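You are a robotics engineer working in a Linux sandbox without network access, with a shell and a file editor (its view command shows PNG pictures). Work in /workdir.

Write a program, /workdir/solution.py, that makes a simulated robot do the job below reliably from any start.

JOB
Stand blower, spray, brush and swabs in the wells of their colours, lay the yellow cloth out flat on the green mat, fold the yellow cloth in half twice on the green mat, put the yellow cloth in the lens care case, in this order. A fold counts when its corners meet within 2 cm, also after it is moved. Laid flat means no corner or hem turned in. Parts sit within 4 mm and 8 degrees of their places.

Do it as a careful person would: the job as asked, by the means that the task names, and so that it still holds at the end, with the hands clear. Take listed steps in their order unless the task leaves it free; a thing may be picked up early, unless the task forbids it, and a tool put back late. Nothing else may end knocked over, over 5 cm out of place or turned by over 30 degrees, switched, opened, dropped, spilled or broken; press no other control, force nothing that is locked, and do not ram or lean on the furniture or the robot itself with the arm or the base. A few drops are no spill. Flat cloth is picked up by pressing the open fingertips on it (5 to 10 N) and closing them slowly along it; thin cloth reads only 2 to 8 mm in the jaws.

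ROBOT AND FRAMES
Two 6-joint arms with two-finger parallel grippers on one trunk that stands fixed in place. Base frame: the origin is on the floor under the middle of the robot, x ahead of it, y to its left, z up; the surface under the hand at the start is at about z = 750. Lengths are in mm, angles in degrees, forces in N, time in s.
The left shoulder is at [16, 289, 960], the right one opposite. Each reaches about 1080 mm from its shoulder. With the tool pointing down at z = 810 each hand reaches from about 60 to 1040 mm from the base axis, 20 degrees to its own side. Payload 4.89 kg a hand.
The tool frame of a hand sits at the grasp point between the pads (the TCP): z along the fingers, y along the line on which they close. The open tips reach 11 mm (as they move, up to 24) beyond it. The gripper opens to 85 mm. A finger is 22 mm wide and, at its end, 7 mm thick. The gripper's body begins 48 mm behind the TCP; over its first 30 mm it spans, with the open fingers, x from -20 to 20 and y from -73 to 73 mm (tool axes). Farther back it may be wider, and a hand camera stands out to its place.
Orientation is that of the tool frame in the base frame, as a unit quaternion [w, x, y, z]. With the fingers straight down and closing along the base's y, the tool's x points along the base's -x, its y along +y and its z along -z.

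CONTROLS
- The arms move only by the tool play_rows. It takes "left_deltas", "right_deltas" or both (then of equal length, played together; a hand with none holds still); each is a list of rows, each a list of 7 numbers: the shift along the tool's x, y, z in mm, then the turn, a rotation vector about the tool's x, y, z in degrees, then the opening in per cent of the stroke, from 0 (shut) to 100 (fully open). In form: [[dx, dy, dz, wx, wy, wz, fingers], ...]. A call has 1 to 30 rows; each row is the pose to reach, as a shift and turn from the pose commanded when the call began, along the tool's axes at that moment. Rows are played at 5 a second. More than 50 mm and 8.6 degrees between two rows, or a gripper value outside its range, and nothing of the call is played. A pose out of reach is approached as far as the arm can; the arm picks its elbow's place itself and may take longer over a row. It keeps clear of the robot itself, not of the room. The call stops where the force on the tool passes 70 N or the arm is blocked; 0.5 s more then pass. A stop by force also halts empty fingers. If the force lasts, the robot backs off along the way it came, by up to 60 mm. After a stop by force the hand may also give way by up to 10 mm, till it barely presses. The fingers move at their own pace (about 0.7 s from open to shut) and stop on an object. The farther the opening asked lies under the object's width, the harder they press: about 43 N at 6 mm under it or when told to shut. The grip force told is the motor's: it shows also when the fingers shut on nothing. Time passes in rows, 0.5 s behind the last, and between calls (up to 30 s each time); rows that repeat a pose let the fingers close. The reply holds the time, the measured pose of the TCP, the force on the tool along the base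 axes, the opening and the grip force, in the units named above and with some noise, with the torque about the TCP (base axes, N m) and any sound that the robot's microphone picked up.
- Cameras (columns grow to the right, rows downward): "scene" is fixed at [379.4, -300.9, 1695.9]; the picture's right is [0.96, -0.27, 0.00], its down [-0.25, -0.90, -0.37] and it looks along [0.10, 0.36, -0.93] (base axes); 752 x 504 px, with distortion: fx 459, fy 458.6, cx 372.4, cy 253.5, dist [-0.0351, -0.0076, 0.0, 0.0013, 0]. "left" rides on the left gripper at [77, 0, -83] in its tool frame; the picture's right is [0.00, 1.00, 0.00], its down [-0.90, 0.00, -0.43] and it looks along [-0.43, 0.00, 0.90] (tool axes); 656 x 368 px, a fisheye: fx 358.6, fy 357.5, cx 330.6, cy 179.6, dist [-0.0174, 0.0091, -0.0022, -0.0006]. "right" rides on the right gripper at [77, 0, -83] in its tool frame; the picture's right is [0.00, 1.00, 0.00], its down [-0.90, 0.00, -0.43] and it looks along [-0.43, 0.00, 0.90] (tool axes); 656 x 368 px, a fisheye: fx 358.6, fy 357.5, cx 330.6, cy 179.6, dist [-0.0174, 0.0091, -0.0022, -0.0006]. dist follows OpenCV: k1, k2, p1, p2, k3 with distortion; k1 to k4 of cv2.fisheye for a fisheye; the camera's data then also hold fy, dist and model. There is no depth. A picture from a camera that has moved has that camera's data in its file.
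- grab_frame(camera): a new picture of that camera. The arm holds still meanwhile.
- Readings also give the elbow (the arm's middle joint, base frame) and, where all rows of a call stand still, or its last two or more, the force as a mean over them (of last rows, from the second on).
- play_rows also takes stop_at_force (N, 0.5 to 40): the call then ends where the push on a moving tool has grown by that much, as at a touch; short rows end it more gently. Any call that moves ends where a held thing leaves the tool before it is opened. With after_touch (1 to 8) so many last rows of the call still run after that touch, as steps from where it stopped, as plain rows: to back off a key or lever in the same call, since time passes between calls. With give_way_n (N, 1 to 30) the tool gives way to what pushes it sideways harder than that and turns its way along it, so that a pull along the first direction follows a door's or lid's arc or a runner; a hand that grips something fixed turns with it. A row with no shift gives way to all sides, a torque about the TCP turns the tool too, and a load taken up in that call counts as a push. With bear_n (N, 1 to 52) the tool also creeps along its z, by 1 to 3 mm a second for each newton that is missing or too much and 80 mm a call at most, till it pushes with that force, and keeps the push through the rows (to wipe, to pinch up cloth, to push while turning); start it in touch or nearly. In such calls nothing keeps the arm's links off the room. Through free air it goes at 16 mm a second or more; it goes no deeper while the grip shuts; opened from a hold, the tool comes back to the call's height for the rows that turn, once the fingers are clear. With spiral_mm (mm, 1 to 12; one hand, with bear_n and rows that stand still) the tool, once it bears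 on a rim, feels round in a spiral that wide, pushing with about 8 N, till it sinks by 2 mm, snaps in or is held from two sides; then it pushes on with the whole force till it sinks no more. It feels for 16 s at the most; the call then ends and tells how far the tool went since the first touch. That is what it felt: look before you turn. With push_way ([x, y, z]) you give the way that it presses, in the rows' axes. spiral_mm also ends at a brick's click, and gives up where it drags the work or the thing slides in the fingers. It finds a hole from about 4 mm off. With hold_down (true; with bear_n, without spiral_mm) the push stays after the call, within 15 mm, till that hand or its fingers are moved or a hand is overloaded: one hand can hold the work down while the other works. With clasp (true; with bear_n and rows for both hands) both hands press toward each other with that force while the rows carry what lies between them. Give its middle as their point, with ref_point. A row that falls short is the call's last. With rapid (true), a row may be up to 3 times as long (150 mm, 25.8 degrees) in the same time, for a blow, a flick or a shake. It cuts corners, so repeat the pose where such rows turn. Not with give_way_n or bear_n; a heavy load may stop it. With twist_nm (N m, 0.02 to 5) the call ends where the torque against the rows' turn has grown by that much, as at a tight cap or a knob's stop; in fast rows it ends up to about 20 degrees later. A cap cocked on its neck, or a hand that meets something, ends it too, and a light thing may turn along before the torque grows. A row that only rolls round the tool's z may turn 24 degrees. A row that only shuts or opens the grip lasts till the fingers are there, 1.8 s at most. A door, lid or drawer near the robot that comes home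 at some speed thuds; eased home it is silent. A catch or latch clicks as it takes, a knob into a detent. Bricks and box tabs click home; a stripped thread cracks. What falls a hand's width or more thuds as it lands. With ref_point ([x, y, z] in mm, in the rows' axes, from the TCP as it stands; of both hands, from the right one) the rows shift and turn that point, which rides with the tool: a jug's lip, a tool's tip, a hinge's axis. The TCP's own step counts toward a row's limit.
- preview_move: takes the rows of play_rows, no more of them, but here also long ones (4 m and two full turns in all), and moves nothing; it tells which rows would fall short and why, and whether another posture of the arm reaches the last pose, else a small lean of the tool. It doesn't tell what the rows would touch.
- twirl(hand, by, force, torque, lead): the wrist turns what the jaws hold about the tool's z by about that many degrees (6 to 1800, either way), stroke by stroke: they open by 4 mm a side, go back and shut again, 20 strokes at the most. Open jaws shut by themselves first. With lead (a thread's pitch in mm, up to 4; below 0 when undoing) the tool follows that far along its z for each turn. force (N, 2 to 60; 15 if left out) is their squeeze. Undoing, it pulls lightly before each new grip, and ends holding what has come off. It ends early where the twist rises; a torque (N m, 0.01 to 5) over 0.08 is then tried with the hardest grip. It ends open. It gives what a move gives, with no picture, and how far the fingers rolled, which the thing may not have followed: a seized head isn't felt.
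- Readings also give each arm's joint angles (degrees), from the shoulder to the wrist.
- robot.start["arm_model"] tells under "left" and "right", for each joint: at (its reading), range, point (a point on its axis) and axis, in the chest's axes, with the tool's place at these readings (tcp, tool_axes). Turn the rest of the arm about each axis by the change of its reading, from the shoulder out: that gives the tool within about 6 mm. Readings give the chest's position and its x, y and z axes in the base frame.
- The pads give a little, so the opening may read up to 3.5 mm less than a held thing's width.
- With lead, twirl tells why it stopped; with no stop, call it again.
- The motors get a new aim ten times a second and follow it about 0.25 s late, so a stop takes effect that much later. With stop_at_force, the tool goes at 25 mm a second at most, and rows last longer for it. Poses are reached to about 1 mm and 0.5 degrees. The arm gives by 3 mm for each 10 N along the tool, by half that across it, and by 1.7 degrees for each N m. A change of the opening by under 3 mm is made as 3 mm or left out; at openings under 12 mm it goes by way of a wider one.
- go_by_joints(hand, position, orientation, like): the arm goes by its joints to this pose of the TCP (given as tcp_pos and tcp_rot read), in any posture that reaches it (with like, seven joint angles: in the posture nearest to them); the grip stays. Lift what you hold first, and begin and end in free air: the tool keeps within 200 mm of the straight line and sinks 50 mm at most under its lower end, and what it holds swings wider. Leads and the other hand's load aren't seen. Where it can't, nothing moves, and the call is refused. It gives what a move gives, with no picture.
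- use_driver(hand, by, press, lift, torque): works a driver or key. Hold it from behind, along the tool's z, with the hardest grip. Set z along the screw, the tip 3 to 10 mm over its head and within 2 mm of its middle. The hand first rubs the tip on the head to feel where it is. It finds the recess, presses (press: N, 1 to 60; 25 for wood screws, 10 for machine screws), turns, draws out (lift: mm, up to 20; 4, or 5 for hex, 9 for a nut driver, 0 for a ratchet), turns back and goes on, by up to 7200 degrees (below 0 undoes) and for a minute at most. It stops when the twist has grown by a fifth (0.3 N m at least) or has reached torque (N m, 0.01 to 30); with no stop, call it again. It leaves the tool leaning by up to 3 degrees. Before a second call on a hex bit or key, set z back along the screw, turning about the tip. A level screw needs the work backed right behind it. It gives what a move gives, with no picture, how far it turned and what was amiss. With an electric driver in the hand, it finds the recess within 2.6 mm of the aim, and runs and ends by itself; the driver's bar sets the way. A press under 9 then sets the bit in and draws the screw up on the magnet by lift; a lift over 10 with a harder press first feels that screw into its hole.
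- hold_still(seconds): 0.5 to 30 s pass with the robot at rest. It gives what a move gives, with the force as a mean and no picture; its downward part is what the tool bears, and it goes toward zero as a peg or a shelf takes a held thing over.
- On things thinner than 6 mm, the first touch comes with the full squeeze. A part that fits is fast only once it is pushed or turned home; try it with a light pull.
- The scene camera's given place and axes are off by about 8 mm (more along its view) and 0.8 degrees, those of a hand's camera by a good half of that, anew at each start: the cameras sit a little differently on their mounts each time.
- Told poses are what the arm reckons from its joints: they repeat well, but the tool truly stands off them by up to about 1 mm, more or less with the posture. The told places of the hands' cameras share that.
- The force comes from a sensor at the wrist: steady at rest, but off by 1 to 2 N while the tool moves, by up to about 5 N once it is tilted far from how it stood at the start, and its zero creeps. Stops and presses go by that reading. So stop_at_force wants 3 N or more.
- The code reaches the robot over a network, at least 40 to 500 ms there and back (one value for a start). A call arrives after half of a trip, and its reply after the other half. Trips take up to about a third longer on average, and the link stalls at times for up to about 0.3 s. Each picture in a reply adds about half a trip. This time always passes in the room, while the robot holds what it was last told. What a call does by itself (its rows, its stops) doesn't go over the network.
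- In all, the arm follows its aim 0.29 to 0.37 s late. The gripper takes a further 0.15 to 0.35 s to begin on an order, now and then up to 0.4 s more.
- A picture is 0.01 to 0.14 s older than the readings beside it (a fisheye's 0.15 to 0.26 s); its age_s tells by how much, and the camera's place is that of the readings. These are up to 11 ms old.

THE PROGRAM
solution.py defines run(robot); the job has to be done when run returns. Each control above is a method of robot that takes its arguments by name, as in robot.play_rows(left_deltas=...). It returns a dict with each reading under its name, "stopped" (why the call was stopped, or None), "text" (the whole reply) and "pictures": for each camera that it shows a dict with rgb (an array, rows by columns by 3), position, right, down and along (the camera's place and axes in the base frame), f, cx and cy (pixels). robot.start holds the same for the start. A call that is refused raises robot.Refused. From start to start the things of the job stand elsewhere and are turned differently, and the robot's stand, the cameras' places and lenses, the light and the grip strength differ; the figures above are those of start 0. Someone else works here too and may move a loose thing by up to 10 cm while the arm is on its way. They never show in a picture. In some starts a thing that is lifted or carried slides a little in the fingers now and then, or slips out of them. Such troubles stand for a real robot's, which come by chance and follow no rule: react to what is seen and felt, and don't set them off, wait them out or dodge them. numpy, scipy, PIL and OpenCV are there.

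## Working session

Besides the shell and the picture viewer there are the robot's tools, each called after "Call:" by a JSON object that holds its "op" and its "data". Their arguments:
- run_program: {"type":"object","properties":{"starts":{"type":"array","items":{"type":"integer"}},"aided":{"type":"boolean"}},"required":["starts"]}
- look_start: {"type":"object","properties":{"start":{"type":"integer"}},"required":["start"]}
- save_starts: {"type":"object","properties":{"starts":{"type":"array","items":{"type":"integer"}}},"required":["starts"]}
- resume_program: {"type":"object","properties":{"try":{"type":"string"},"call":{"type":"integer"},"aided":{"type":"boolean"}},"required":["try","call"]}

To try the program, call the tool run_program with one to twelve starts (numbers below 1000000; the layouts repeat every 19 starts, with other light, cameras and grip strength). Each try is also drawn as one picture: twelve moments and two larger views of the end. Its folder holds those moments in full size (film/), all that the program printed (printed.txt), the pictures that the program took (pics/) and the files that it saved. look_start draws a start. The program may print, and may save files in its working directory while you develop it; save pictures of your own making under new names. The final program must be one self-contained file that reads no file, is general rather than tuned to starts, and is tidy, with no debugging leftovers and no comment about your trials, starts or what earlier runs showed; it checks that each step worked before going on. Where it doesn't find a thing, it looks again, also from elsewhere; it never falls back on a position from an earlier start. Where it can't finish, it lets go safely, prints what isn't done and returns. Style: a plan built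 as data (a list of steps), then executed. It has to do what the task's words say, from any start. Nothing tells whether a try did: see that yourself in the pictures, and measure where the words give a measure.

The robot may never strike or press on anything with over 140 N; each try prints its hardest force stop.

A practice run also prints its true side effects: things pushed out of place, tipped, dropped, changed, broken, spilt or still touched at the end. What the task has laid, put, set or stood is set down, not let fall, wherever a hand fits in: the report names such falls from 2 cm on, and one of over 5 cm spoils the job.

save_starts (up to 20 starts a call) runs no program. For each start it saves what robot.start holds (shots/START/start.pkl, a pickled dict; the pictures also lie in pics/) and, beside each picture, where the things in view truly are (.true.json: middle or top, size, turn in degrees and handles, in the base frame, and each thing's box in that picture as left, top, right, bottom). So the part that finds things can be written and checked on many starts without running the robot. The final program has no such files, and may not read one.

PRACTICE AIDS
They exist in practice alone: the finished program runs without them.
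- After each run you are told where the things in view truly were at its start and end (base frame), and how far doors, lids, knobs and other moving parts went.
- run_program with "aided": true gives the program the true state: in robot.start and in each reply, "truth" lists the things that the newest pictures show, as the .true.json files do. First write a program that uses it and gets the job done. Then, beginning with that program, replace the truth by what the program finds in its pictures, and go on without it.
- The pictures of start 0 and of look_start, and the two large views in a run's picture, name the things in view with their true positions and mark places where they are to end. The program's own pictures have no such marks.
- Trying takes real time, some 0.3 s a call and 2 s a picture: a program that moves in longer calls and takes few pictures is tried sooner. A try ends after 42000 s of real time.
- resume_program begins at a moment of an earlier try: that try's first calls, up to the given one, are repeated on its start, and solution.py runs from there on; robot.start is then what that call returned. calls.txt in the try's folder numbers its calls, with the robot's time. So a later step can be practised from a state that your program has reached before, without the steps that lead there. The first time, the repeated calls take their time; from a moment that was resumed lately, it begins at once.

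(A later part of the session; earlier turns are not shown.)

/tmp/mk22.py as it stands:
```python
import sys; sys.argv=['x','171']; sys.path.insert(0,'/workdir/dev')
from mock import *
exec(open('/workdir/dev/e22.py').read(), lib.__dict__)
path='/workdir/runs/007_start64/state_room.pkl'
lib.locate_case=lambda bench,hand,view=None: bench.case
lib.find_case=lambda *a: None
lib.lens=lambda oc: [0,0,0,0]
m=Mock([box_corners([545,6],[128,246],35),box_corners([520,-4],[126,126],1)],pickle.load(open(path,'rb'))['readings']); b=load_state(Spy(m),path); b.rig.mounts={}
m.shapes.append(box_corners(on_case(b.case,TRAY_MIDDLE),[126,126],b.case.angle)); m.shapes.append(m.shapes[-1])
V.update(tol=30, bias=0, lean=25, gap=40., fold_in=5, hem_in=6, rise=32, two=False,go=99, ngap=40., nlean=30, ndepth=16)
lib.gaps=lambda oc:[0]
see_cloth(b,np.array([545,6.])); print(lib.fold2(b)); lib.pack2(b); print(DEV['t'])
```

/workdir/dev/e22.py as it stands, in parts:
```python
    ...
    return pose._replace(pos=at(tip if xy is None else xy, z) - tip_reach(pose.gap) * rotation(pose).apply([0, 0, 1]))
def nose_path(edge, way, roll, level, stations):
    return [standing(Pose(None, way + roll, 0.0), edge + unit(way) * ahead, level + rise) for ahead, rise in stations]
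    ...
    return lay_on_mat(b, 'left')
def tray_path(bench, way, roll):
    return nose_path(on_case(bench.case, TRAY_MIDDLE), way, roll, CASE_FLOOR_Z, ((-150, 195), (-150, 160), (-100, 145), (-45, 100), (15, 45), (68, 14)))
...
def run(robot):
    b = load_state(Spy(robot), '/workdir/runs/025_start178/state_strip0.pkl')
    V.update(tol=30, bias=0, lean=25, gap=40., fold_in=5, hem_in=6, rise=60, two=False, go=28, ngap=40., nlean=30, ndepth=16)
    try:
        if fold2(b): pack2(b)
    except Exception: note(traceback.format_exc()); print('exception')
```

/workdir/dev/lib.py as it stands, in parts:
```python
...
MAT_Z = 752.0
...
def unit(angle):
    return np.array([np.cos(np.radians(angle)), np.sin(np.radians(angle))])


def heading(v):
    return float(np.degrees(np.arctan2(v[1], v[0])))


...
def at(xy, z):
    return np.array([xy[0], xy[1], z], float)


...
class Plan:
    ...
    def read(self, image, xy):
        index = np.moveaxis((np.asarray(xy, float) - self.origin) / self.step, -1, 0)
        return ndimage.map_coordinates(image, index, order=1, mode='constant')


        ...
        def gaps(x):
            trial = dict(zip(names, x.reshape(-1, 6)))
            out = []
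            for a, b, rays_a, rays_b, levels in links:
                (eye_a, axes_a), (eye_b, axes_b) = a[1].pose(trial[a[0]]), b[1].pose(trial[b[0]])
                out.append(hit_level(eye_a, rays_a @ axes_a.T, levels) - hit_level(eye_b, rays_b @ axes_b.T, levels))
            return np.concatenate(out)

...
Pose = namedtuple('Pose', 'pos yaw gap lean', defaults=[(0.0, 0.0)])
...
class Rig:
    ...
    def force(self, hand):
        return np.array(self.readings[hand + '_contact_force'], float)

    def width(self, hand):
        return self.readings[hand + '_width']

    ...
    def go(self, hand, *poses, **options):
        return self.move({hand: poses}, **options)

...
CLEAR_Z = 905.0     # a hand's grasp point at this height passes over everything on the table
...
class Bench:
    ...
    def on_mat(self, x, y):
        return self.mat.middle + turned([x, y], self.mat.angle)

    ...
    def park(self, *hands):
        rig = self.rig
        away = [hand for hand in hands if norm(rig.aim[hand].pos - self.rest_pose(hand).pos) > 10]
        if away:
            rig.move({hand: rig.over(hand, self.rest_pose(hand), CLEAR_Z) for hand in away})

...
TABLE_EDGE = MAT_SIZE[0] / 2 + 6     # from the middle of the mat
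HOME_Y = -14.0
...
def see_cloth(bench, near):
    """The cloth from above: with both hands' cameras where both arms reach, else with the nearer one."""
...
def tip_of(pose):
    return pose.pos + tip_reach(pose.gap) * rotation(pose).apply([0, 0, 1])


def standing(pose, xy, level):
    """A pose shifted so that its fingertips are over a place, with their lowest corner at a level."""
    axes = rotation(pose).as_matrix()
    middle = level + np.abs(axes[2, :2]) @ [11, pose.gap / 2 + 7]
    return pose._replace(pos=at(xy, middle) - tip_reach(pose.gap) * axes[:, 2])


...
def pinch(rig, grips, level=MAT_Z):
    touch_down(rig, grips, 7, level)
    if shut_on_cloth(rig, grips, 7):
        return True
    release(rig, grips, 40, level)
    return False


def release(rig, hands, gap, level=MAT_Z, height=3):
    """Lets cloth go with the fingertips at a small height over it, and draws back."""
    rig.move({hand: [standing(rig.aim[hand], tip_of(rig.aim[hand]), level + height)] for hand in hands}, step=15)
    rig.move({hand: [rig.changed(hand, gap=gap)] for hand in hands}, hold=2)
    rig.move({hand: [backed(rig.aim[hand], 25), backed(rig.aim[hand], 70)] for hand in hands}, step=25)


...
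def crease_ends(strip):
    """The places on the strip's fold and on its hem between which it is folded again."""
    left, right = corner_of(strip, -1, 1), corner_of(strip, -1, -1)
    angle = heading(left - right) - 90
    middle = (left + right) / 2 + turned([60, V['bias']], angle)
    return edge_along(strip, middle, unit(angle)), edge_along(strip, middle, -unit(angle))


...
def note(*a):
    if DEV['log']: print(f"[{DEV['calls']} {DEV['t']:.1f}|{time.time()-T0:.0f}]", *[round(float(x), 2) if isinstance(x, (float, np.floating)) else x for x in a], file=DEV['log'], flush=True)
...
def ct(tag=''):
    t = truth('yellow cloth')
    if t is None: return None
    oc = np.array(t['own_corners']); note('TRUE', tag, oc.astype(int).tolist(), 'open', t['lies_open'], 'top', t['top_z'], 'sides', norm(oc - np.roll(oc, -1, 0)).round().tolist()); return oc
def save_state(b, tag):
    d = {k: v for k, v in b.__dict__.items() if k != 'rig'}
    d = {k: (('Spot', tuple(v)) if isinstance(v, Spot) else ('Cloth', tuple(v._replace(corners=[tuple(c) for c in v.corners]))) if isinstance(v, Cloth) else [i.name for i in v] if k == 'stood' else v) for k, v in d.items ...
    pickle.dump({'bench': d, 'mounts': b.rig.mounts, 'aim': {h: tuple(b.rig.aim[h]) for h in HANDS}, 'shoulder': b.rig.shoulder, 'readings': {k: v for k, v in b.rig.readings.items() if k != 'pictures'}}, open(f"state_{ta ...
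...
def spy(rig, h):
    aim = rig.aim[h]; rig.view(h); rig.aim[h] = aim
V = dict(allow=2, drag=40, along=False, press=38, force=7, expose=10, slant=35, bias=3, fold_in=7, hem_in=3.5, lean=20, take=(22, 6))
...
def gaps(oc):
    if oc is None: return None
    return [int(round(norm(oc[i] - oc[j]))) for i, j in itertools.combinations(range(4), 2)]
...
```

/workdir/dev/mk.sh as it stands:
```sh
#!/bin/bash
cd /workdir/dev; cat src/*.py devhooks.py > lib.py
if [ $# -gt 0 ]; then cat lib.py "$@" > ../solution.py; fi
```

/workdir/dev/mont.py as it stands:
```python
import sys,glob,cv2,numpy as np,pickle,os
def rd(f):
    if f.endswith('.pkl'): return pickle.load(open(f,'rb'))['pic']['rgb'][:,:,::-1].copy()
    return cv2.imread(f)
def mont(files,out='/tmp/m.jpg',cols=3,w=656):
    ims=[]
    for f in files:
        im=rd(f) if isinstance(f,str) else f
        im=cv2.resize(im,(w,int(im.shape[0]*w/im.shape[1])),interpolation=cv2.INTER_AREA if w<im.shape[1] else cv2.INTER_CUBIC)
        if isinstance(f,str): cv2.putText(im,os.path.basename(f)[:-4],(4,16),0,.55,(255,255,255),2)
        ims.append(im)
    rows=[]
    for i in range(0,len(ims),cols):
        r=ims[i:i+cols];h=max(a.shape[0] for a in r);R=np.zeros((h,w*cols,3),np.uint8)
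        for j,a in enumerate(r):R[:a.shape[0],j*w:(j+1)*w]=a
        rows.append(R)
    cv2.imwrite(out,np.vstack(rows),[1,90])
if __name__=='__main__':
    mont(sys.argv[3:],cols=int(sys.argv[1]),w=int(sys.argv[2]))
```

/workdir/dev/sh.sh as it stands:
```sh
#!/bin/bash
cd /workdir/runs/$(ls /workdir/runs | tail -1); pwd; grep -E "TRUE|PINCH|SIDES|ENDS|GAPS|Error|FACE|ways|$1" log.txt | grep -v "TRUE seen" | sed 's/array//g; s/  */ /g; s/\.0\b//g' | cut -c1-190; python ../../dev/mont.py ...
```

Call:
{"op": "resume_program", "data": {"try": "025_start178", "call": 101, "aided": true}}

```text
start 178: the program ran to its end; ended at 264 s after 23 calls; force stops 0; side effects: none; picture: runs/033_start178/film.png
truly, at the start (base frame, mm): lens care case middle [563.0, 177.0, 766.0], turned -19.0 degrees; orange air blower middle [471.0, -236.0, 799.0], turned 100.0 degrees; blue spray bottle middle [474.0, -469.0, 791.0], turned -47.0 degrees; green lens brush middle [466.0, -300.0, 794.0], turned 124.0 degrees; purple swab tube middle [518.0, -341.0, 787.0], turned -135.0 degrees; yellow cloth middle [618.0, -301.0, 767.0], its own corners [[630.0, -200.0, 751.0], [580.0, -280.0, 751.0], [547.0, -411.0, 751.0], [713.0, -287.0, 755.0]], 35% lying open; green mat top [544.0, 10.0, 752.0], turned -90.0 degrees; lens care case top [551.0, 142.0, 757.0], turned -19.0 degrees; lens cap middle [783.0, -433.0, 822.0], turned -78.0 degrees; focus ring middle [792.0, -431.0, 822.0], turned to 20.0 degrees (shut 0.0, open 120.0); console power button middle [824.0, 57.0, 788.0], slid to -0.0 (shut 0.0, open 2.0); tilt foot middle [826.0, -356.0, 857.0], turned -77.0 degrees; rubber foot middle [831.0, -222.0, 868.0], turned -78.0 degrees; rubber foot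 middle [880.0, -445.0, 868.0], turned -78.0 degrees; red video plug middle [526.0, -703.0, 756.0], turned 0.0 degrees; white power plug middle [483.0, -703.0, 755.0], turned 0.0 degrees
truly, at the end (base frame, mm): lens care case middle [562.0, 325.0, 765.0], turned -19.0 degrees; orange air blower middle [471.0, -236.0, 799.0], turned 100.0 degrees; blue spray bottle middle [474.0, -469.0, 791.0], turned -47.0 degrees; green lens brush middle [466.0, -300.0, 794.0], turned 124.0 degrees; purple swab tube middle [518.0, -341.0, 787.0], turned -135.0 degrees; yellow cloth middle [544.0, -15.0, 765.0], its own corners [[501.0, -39.0, 753.0], [462.0, 4.0, 753.0], [453.0, -15.0, 758.0], [509.0, -88.0, 754.0]], 25% lying open; green mat top [544.0, 10.0, 752.0], turned -90.0 degrees; lens care case top [550.0, 290.0, 756.0], turned -19.0 degrees; rubber foot middle [831.0, -222.0, 868.0], turned -78.0 degrees
truly, parts that move: focus ring turns from 0 (shut) to 120 (open) degrees: 20 at the start, 20 to 20 on the way, 20 at the end; console power button slides from 0 (shut) to 2 (open) mm: -0 at the start, -0 to -0 on the way, -0 at the end
```

```bash
cd /workdir; dev/sh.sh "bear" 4 480
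```

```text
/workdir/runs/033_start178
[0 0|1] ENDS [591.03 39.61] [489.48 -31.64]
[4 231.2|37] move None {'bear_n': 7} ('left', ([587. , 35.4, 778. ]), ([1.1, 0.8, 7.3]), 39.6)
[5 238.5|108] move None {'bear_n': 7} ('left', ([587. , 35.1, 779. ]), ([-1.4, 2.5, 7.8]), 2.3)
[6 239.7|125] PINCH [2.3] [2]
[9 243.7|188] TRUE mid [[524, -59, 758], [563, -64, 757], [494, 68, 757], [472, -10, 759]] open 0.21 top 889 sides [39, 149, 81, 71]
[11 245.7|215] TRUE hang [[528, -44, 819], [581, 3, 787], [568, 38, 786], [484, 1, 820]] open 0.17 top 956 sides [78, 37, 98, 63]
[11 245.7|215] GAPS hang [78, 97, 63, 37, 102, 98]
[13 248.5|253] TRUE out [[391, -43, 819], [366, 29, 786], [334, 32, 788], [318, -53, 822]] open 0.18 top 956 sides [83, 32, 93, 74]
[13 248.5|253] GAPS out [83, 99, 74, 32, 102, 93] 2
[15 252.3|302] TRUE half [[458, -49, 763], [382, 36, 727], [357, 18, 729], [385, -65, 753]] open 0.21 top 841 sides [120, 31, 91, 75]
[15 252.3|302] GAPS half [120, 126, 75, 31, 104, 91]
[17 255.8|358] TRUE laid [[501, -38, 753], [462, 4, 753], [453, -15, 758], [509, -87, 754]] open 0.25 top 798 sides [57, 22, 91, 50]
[17 255.8|358] GAPS laid [57, 53, 50, 22, 102, 91] [-0.2 -0.6 0.4]
[23 263.6|417] TRUE fold2 [[501, -39, 753], [462, 4, 753], [453, -15, 758], [509, -88, 754]] open 0.25 top 791 sides [58, 22, 92, 50]
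[23 263.6|417] GAPS fold2 [58, 54, 50, 22, 103, 92] [143.41 143.37]
```

View /tmp/m.jpg

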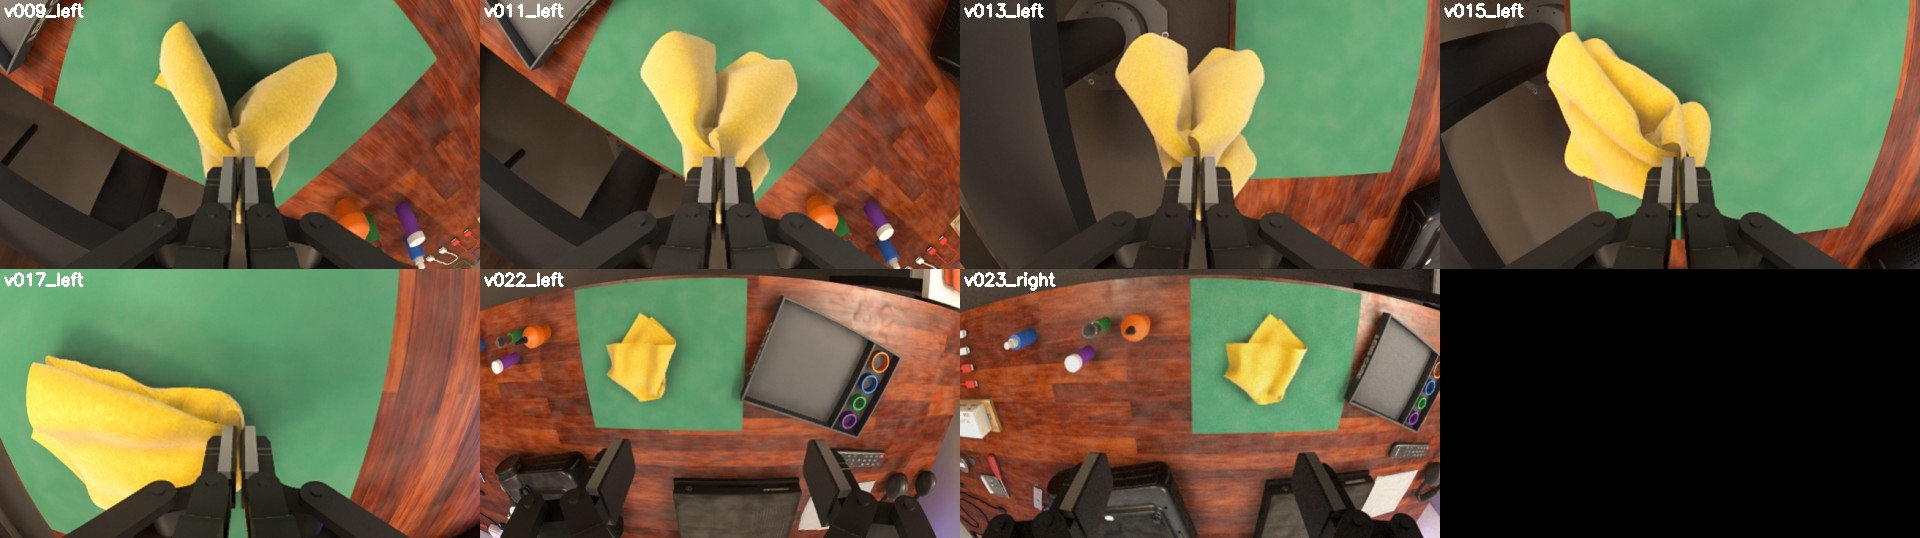

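```bash
cd /workdir/runs; for r in 028 029 030 031 032 033; do echo == $r; tail -n +100 ${r}_start178/calls.txt | head -14 | cut -c1-260; done
```

```text
== 028
100 218.1 s grab_frame
101 218.2 s grab_frame
102 224.6 s play_rows
103 226.4 s play_rows
104 228.3 s play_rows
105 231.0 s play_rows
106 232.2 s play_rows
107 232.3 s grab_frame
108 234.3 s play_rows
109 234.3 s grab_frame
110 236.3 s play_rows
111 238.2 s play_rows
112 238.2 s grab_frame
113 241.0 s play_rows
== 029
100 218.1 s grab_frame
101 218.2 s grab_frame
102 224.6 s play_rows
103 226.4 s play_rows
104 228.3 s play_rows
105 231.0 s play_rows
106 232.3 s play_rows
107 233.6 s play_rows
108 233.6 s grab_frame
109 235.6 s play_rows
110 237.5 s play_rows
111 240.2 s play_rows
112 241.4 s play_rows
113 241.5 s grab_frame
== 030
100 218.1 s grab_frame
101 218.2 s grab_frame
102 224.6 s play_rows
103 226.4 s play_rows
104 228.3 s play_rows
105 231.4 s play_rows
106 232.7 s play_rows
107 234.7 s play_rows
108 234.8 s grab_frame
109 236.8 s play_rows
110 238.6 s play_rows
111 241.3 s play_rows
112 242.6 s play_rows
113 242.7 s grab_frame
== 031
100 218.1 s grab_frame
101 218.2 s grab_frame
102 224.6 s play_rows
103 226.4 s play_rows
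104 228.3 s play_rows
105 231.4 s play_rows
106 232.7 s play_rows
107 234.7 s play_rows
108 236.6 s play_rows
109 238.5 s play_rows
110 245.9 s play_rows
111 247.2 s play_rows
112 249.5 s play_rows
113 249.6 s grab_frame
== 032
100 218.1 s grab_frame
101 218.2 s grab_frame
102 221.4 s play_rows
103 227.2 s play_rows
104 228.9 s play_rows
105 230.8 s play_rows
106 238.1 s play_rows
107 239.0 s play_rows
108 241.1 s play_rows
109 242.9 s play_rows
110 243.0 s grab_frame
111 244.9 s play_rows
112 245.1 s grab_frame
113 247.8 s play_rows
== 033
100 218.1 s grab_frame
101 218.2 s grab_frame
102 221.4 s play_rows
103 227.6 s play_rows
104 229.3 s play_rows
105 231.2 s play_rows
106 238.5 s play_rows
107 239.7 s play_rows
108 241.8 s play_rows
109 243.7 s play_rows
110 243.8 s grab_frame
111 245.7 s play_rows
112 245.8 s grab_frame
113 248.5 s play_rows
```

```bash
cd /workdir/dev
python - <<'EOF'
s=open('e22.py').read()
a=s.index('def nose_path'); b=s.index('def tray_path')
s=s[:a]+'''def nose_path(edge, way, roll, level, stations, tilt=0.0):
    return [standing(Pose(None, way + roll, 0.0, -unit(way + roll) * tilt), edge + unit(way) * ahead, level + rise) for ahead, rise in stations]
def lay_on_mat(b, hand):
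    rig = b.rig
    path = nose_path(b.on_mat(-TABLE_EDGE, HOME_Y), b.mat.angle, -90, MAT_Z, ((-32, 190), (-32, 126), (36, 116), (91, 77), (151, 36), (220, 13)), V['tilt'])
    rig.go(hand, path[0], step=25, hold=2); spy(rig, hand); g = gaps(ct('out')); note('GAPS out', g, rig.width(hand)); assert max(g) < 75
    rig.go(hand, *path[1:], step=14, hold=1); spy(rig, hand); note('GAPS laid', gaps(ct('laid')), rig.force(hand))
    release(rig, [hand], 16, height=13)
    packet = see_cloth(b, b.on_mat(0, HOME_Y)); g = gaps(ct('fold2')); note('GAPS fold2', g, packet.size); save_state(b, 'packet')
    return max(g) < V['go']
def fold2(b):
    rig = b.rig
    fold, hem = crease_ends(b.cloth); across = unit(heading(fold - hem)); note('ENDS', fold, hem)
    g = Pose(at(fold - across * V['fold_in'], CLEAR_Z), heading(across) - 180, V['gap'], np.zeros(2))
    b.park('right'); assert pinch(rig, {'left': g}); spy(rig, 'left'); ct('pinched'); low = rig.aim['left']; xy = tip_of(low)[:2]
    def up(back, rise, share): return standing(low._replace(lean=across * V['tilt'] * share), xy - across * back, MAT_Z + rise)
    rig.go('left', up(17, 60, 0.5), step=15, hold=1); spy(rig, 'left'); ct('tent')
    rig.go('left', up(45, 120, 1), up(55, 190, 1), step=15, hold=1); spy(rig, 'left'); note('GAPS hang', gaps(ct('hang')), rig.width('left'))
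    return lay_on_mat(b, 'left')
'''+s[b:]
s=s.replace("lean=25, gap=40., fold_in=5,","tilt=38, gap=40., fold_in=5,")
open('e23.py','w').write(s)
EOF
./mk.sh e23.py; sed 's/e22/e23/; s/lean=25/tilt=38/' /tmp/mk22.py > /tmp/mk23.py; python /tmp/mk23.py; tail -4 e23.py
```

```text
True
72.4
    V.update(tol=30, bias=0, tilt=38, gap=40., fold_in=5, hem_in=6, rise=60, two=False, go=28, ngap=40., nlean=30, ndepth=16)
    try:
        if fold2(b): pack2(b)
    except Exception: note(traceback.format_exc()); print('exception')
```

Call:
{"op": "resume_program", "data": {"try": "025_start178", "call": 101, "aided": true}}

```text
start 178: the program ran to its end; ended at 258 s after 21 calls; force stops 0; side effects: none; picture: runs/034_start178/film.png
truly, at the start (base frame, mm): lens care case middle [563.0, 177.0, 766.0], turned -19.0 degrees; orange air blower middle [471.0, -236.0, 799.0], turned 100.0 degrees; blue spray bottle middle [474.0, -469.0, 791.0], turned -47.0 degrees; green lens brush middle [466.0, -300.0, 794.0], turned 124.0 degrees; purple swab tube middle [518.0, -341.0, 787.0], turned -135.0 degrees; yellow cloth middle [618.0, -301.0, 767.0], its own corners [[630.0, -200.0, 751.0], [580.0, -280.0, 751.0], [547.0, -411.0, 751.0], [713.0, -287.0, 755.0]], 35% lying open; green mat top [544.0, 10.0, 752.0], turned -90.0 degrees; lens care case top [551.0, 142.0, 757.0], turned -19.0 degrees; lens cap middle [783.0, -433.0, 822.0], turned -78.0 degrees; focus ring middle [792.0, -431.0, 822.0], turned to 20.0 degrees (shut 0.0, open 120.0); console power button middle [824.0, 57.0, 788.0], slid to -0.0 (shut 0.0, open 2.0); tilt foot middle [826.0, -356.0, 857.0], turned -77.0 degrees; rubber foot middle [831.0, -222.0, 868.0], turned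 -78.0 degrees; rubber foot middle [880.0, -445.0, 868.0], turned -78.0 degrees; red video plug middle [526.0, -703.0, 756.0], turned 0.0 degrees; white power plug middle [483.0, -703.0, 755.0], turned 0.0 degrees
truly, at the end (base frame, mm): lens care case middle [562.0, 325.0, 765.0], turned -19.0 degrees; orange air blower middle [471.0, -236.0, 799.0], turned 100.0 degrees; blue spray bottle middle [474.0, -469.0, 791.0], turned -47.0 degrees; green lens brush middle [466.0, -300.0, 794.0], turned 124.0 degrees; purple swab tube middle [518.0, -341.0, 787.0], turned -135.0 degrees; yellow cloth middle [536.0, -17.0, 762.0], its own corners [[472.0, -59.0, 753.0], [455.0, 7.0, 753.0], [450.0, 5.0, 765.0], [467.0, -51.0, 757.0]], 28% lying open; green mat top [544.0, 10.0, 752.0], turned -90.0 degrees; lens care case top [550.0, 290.0, 756.0], turned -19.0 degrees; rubber foot middle [831.0, -222.0, 868.0], turned -78.0 degrees
truly, parts that move: focus ring turns from 0 (shut) to 120 (open) degrees: 20 at the start, 20 to 20 on the way, 20 at the end; console power button slides from 0 (shut) to 2 (open) mm: -0 at the start, -0 to -0 on the way, -0 at the end
```

```bash
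cd /workdir; dev/sh.sh "bear" 3 600
```

```text
/workdir/runs/034_start178
[0 0|2] ENDS [591.03 39.61] [489.48 -31.64]
[4 229.6|60] move None {'bear_n': 7} ('left', ([587.2, 35.5, 776.3]), ([-0.7, 0.4, 5.9]), 39.9)
[5 232.1|97] move None {'bear_n': 7} ('left', ([588. , 35.1, 778. ]), ([0.1, 0.2, 7.5]), 6.9)
[6 233.4|114] PINCH [6.9] [2]
[7 233.4|118] TRUE pinched [[566, -118, 759], [570, -124, 758], [433, 79, 760], [440, 73, 759]] open 0.48 top 783 sides [7, 245, 9, 229]
[9 235.2|140] TRUE tent [[569, -113, 756], [574, -117, 754], [445, 85, 760], [451, 78, 759]] open 0.41 top 823 sides [7, 240, 9, 225]
[11 238.2|173] TRUE hang [[507, -25, 802], [555, -9, 787], [546, 22, 791], [502, 24, 805]] open 0.16 top 954 sides [53, 33, 46, 49]
[11 238.2|173] GAPS hang [53, 62, 49, 33, 65, 46] 2
[13 241.8|214] TRUE out [[351, -43, 800], [368, 12, 787], [348, 18, 787], [313, -26, 804]] open 0.17 top 953 sides [59, 21, 59, 42]
[13 241.8|214] GAPS out [59, 62, 42, 21, 69, 59] 2
[15 248.2|268] TRUE laid [[472, -59, 753], [455, 7, 753], [451, 5, 764], [470, -52, 757]] open 0.27 top 787 sides [68, 12, 60, 8]
[15 248.2|268] GAPS laid [68, 68, 8, 12, 61, 60] [-0.2 -0.1 0.4]
[21 257.3|321] TRUE fold2 [[472, -59, 753], [455, 7, 753], [450, 5, 765], [467, -51, 757]] open 0.28 top 785 sides [68, 13, 59, 10]
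[21 257.3|321] GAPS fold2 [68, 69, 10, 13, 59, 59] [152.52 131.87]
```

View /tmp/m.jpg

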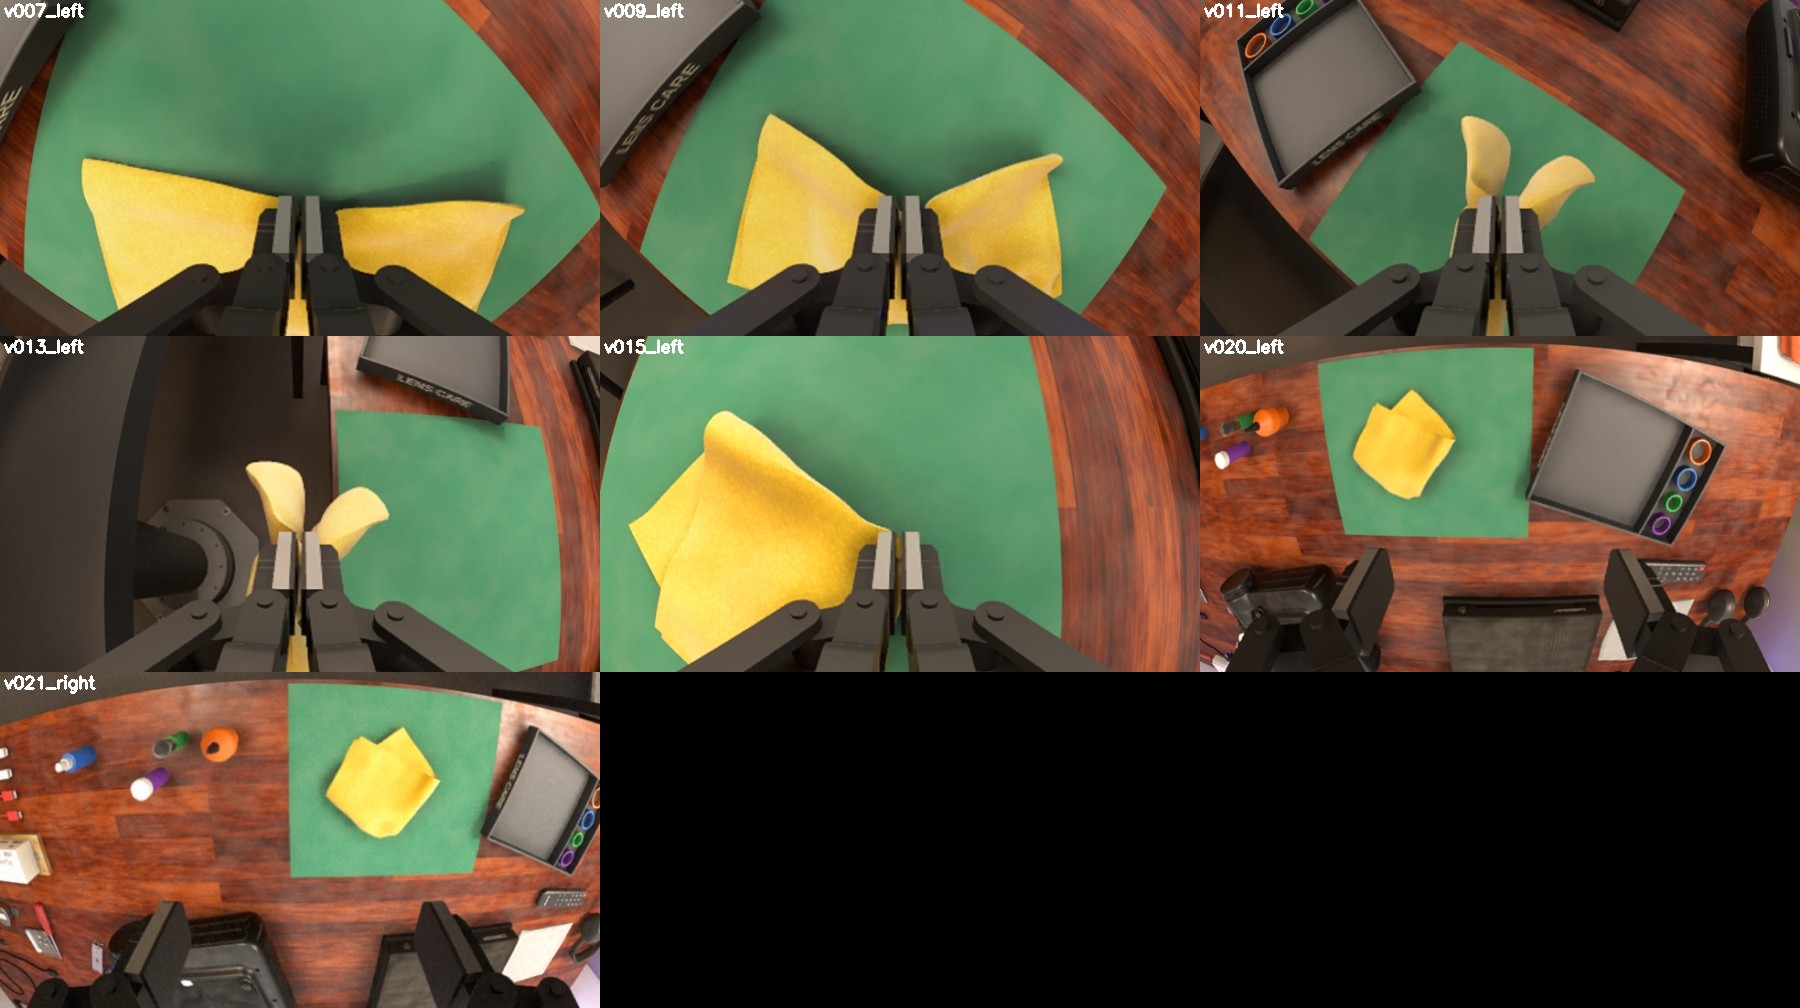

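```bash
cd /workdir/runs; python - <<'EOF'
import glob,re
for f in sorted(glob.glob('02[5-9]*/log.txt')+glob.glob('03*/log.txt')):
    L=open(f).read().split('\n'); out=[]
    for i,l in enumerate(L):
        if 'PINCH' in l and 'FOLD' not in l and 'again' not in l:
            mv=[x for x in L[max(0,i-8):i] if ' move ' in x][-3:]
            t=[float(re.match(r'\[\d+ ([\d.]+)',x)[1]) for x in mv]
            if len(t)==3: out.append('%.1f %s'%(t[1]-t[0], l.split('PINCH')[1].replace(' ','')))
    print(f[:12], ' | '.join(out))
EOF
grep -n -i -E "fingers|grip" /workdir/runs/031_start178/printed.txt | head; ls /workdir/runs/031_start178 | head -30
```

```text
025_start171 7.3 [3.1][3.1] | 12.3 [8.9,6.5][1.9,2.4] | 7.5 [2.4,2.4][1.9,2.4] | 8.4 [1.9,2.4][1.9,2.4] | 8.1 [2.9,0.0][2.9,0.0] | 3.0 [0.0,0.0][0.0,0.0] | 2.6 [2.4,2.4][2.4,2.4] | 7.2 [6.7,1.9][2.4,1.9] | 7.2 [2.4,2.4][2.4,2.4]
025_start172 7.7 [3.1][3.1] | 2.4 [1.6,2.9][1.6,2.4] | 3.1 [7.2,7.2][2.4,1.9] | 7.5 [0.0,1.6][0.0,1.6] | 4.3 [2.4,2.4][2.4,2.4] | 6.9 [2.4,2.9][2.4,2.9] | 2.9 [2.4,2.9][2.4,2.4] | 2.5 [2.4][2.4] | 6.9 [2.4,2.4][2.4,2.4] | 7.1 [2.4,2.9][2.4,2.9] | 7.7 [3.6,2.9][3.6,2.4] | 2.5 [0.0,0.0][0.0,0.0] | 7.3 [6.5,2.9][2.4,2.9]
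025_start173 3.3 [7.2][3.2] | 3.0 [5.6,2.0][2.4,2.0] | 3.2 [2.4,2.4][2.4,2.4] | 8.0 [8.4,2.4][2.0,2.4] | 8.2 [2.4,2.4][2.4,2.4] | 8.1 [2.4,2.4][2.4,2.4] | 7.4 [2.4,8.0][2.4,2.0] | 7.5 [2.8,0.0][2.8,0.0] | 3.6 [2.8][2.4]
025_start174 7.5 [3.2][3.2] | 3.5 [2.3,7.6][2.3,2.3] | 7.2 [2.9,2.3][2.9,2.3] | 7.5 [2.3,2.9][2.3,2.9] | 3.5 [7.2,2.0][2.3,2.0] | 7.9 [0.0,0.0][0.0,0.0] | 7.2 [8.5,5.6][8.5,2.3] | 3.1 [2.3,2.3][2.3,2.3] | 7.0 [3.6,4.0][2.9,3.2] | 2.8 [2.3][2.3] | 7.3 [2.3,1.6][2.0,1.6]
025_start175 3.3 [3.2][3.2] | 7.1 [2.0,2.4][2.0,2.0] | 7.3 [2.8,8.4][2.4,2.0] | 3.5 [2.4,2.4][2.4,2.4] | 7.2 [2.8,2.8][2.4,2.8] | 7.7 [2.4,2.4][2.4,2.4] | 7.8 [7.6,2.4][3.6,2.4] | 7.1 [3.6,2.4][2.8,2.4] | 3.1 [2.4,2.4][2.4,2.4] | 8.9 [2.4,2.8][2.4,2.8] | 2.7 [2.4,2.4][2.4,2.4]
025_start176 7.4 [2.6][2.6] | 3.5 [2.6,2.6][2.6,2.3] | 2.5 [2.3,2.3][2.3,2.3] | 2.5 [2.3,2.3][2.3,2.3] | 2.5 [2.3,2.3][2.3,2.3] | 3.2 [2.3,2.3][2.3,2.3] | 2.6 [2.3,2.3][2.3,2.3] | 2.5 [2.3,2.3][2.3,2.3] | 3.3 [2.3,2.3][2.3,2.3] | 3.3 [2.3,2.3][2.3,2.3] | 1.6 [2.3,2.3][2.3,2.3] | 2.5 [2.3,2.3][2.3,2.3] | 3.7 [2.3,2.3][2.3,2.3]
025_start178 7.3 [2.6][2.6] | 3.1 [5.9,2.3][2.3,2.3] | 3.1 [2.3,2.3][2.3,2.3] | 7.3 [2.6,2.6][2.6,2.6] | 7.7 [2.0,2.6][2.0,2.3] | 7.5 [2.3,8.2][2.3,3.3] | 7.9 [3.3,6.9][2.6,2.3] | 4.1 [2.3,1.3][2.3,1.3] | 3.4 [2.0,1.7][2.0,1.7] | 7.4 [2.3,2.6][2.3,2.6] | 7.1 [2.3,2.6][2.3,2.3]
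025_start179 7.6 [2.9][2.9] | 3.6 [2.9,7.0][1.9,1.9] | 8.2 [2.9,2.6][2.9,2.6] | 3.3 [2.6,3.2][2.6,3.2] | 2.8 [2.6,2.6][2.6,2.6] | 3.4 [2.6,2.6][2.6,2.6] | 4.4 [2.6,2.6][2.6,2.6] | 8.0 [2.6,2.9][2.6,2.9]
025_start180 3.9 [3.5][3.5] | 3.5 [6.6,2.4][3.1,2.4] | 3.0 [8.8,2.4][2.8,2.4] | 7.6 [8.0,2.8][2.1,2.4] | 4.0 [10.1,2.8][2.8,2.8] | 7.6 [2.8,2.8][2.8,2.8] | 2.8 [1.8,2.4][1.8,2.4] | 2.7 [2.1,2.4][2.1,2.4] | 7.9 [2.4,2.1][2.4,2.1] | 7.9 [2.4,2.8][2.4,2.8]
025_start181 7.1 [3.6][3.6] | 7.1 [2.2,2.2][2.2,2.2] | 2.5 [2.5,2.5][2.5,2.5] | 7.5 [2.5,2.5][2.5,2.5] | 16.7 [0.7,2.5][0.7,2.5] | 7.5 [2.5,3.2][2.5,3.2] | 7.3 [7.6,2.5][2.2,2.5] | 7.5 [2.5,2.5][2.5,2.5] | 4.3 [2.5,2.5][2.5,2.5] | 7.5 [2.5,2.5][2.5,2.5] | 7.9 [7.6,2.9][2.2,2.9]
025_start182 2.7 [8.4][4.0] | 3.1 [2.3,8.0][2.1,7.1] | 2.6 [2.3,2.3][2.3,2.3] | 3.0 [2.3,2.3][2.3,2.3] | 7.1 [2.1,2.7][2.1,2.3] | 2.5 [2.3,2.3][2.3,2.3] | 7.8 [8.0,4.0][8.0,2.3] | 7.1 [2.3,2.7][2.3,2.3] | 7.1 [2.3,2.7][2.3,2.3] | 7.3 [8.4,2.3][2.3,2.3] | 2.5 [2.3,2.3][2.3,2.3] | 2.8 [2.3,2.3][2.3,2.3] | 2.7 [2.3,2.3][2.3,2.3] | 7.1 [2.3,2.3][2.3,2.3]
025_start183 7.2 [4.1][3.1] | 7.3 [2.9,2.4][2.9,2.4] | 3.5 [2.4,2.4][2.4,2.4] | 7.1 [2.9,2.9][2.4,2.4] | 7.4 [3.1,5.5][3.1,5.3] | 2.9 [1.7,0.0][0.0,0.0] | 7.1 [12.5,6.7][12.5,4.1] | 3.5 [2.4,2.4][2.4,2.4] | 7.7 [2.9,1.9][2.9,1.9] | 3.3 [0.0,2.4][0.0,1.9] | 7.5 [4.1,7.2][2.9,2.4] | 7.3 [7.9,2.9][1.2,2.4] | 2.8 [1.9,2.9][1.9,2.9] | 5.4 [2.4,2.9][2.4,2.9]
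026_start178 8.0 [3.6,2.0][2.6,2.0]
027_start178 7.4 [6.3,0.0][0.3,0.0]
028_start178 2.7 [3.6][3.3] | 2.8 [3.6][3.6]
029_start178 2.7 [4.0][2.6] | 2.7 [2.3][2.3]
030_start178 3.1 [3.3][2.6] | 2.7 [3.3][3.3]
031_start178 3.1 [3.3][2.6] | 7.4 [3.3][3.3]
032_start178 
033_start178 7.3 [2.3][2.0]
034_start178 2.5 [6.9][2.0]
calls.txt
film
film.png
log.txt
pics
printed.txt
solution.py
state_packet.pkl
v012_right.pkl
v013_left.pkl
v016_right.pkl
v019_left.pkl
v021_left.pkl
v023_left.pkl
v025_left.pkl
v030_left.pkl
v031_right.pkl
v034_left.pkl
v036_left.pkl
v039_left.pkl
v042_left.pkl
v047_left.pkl
```

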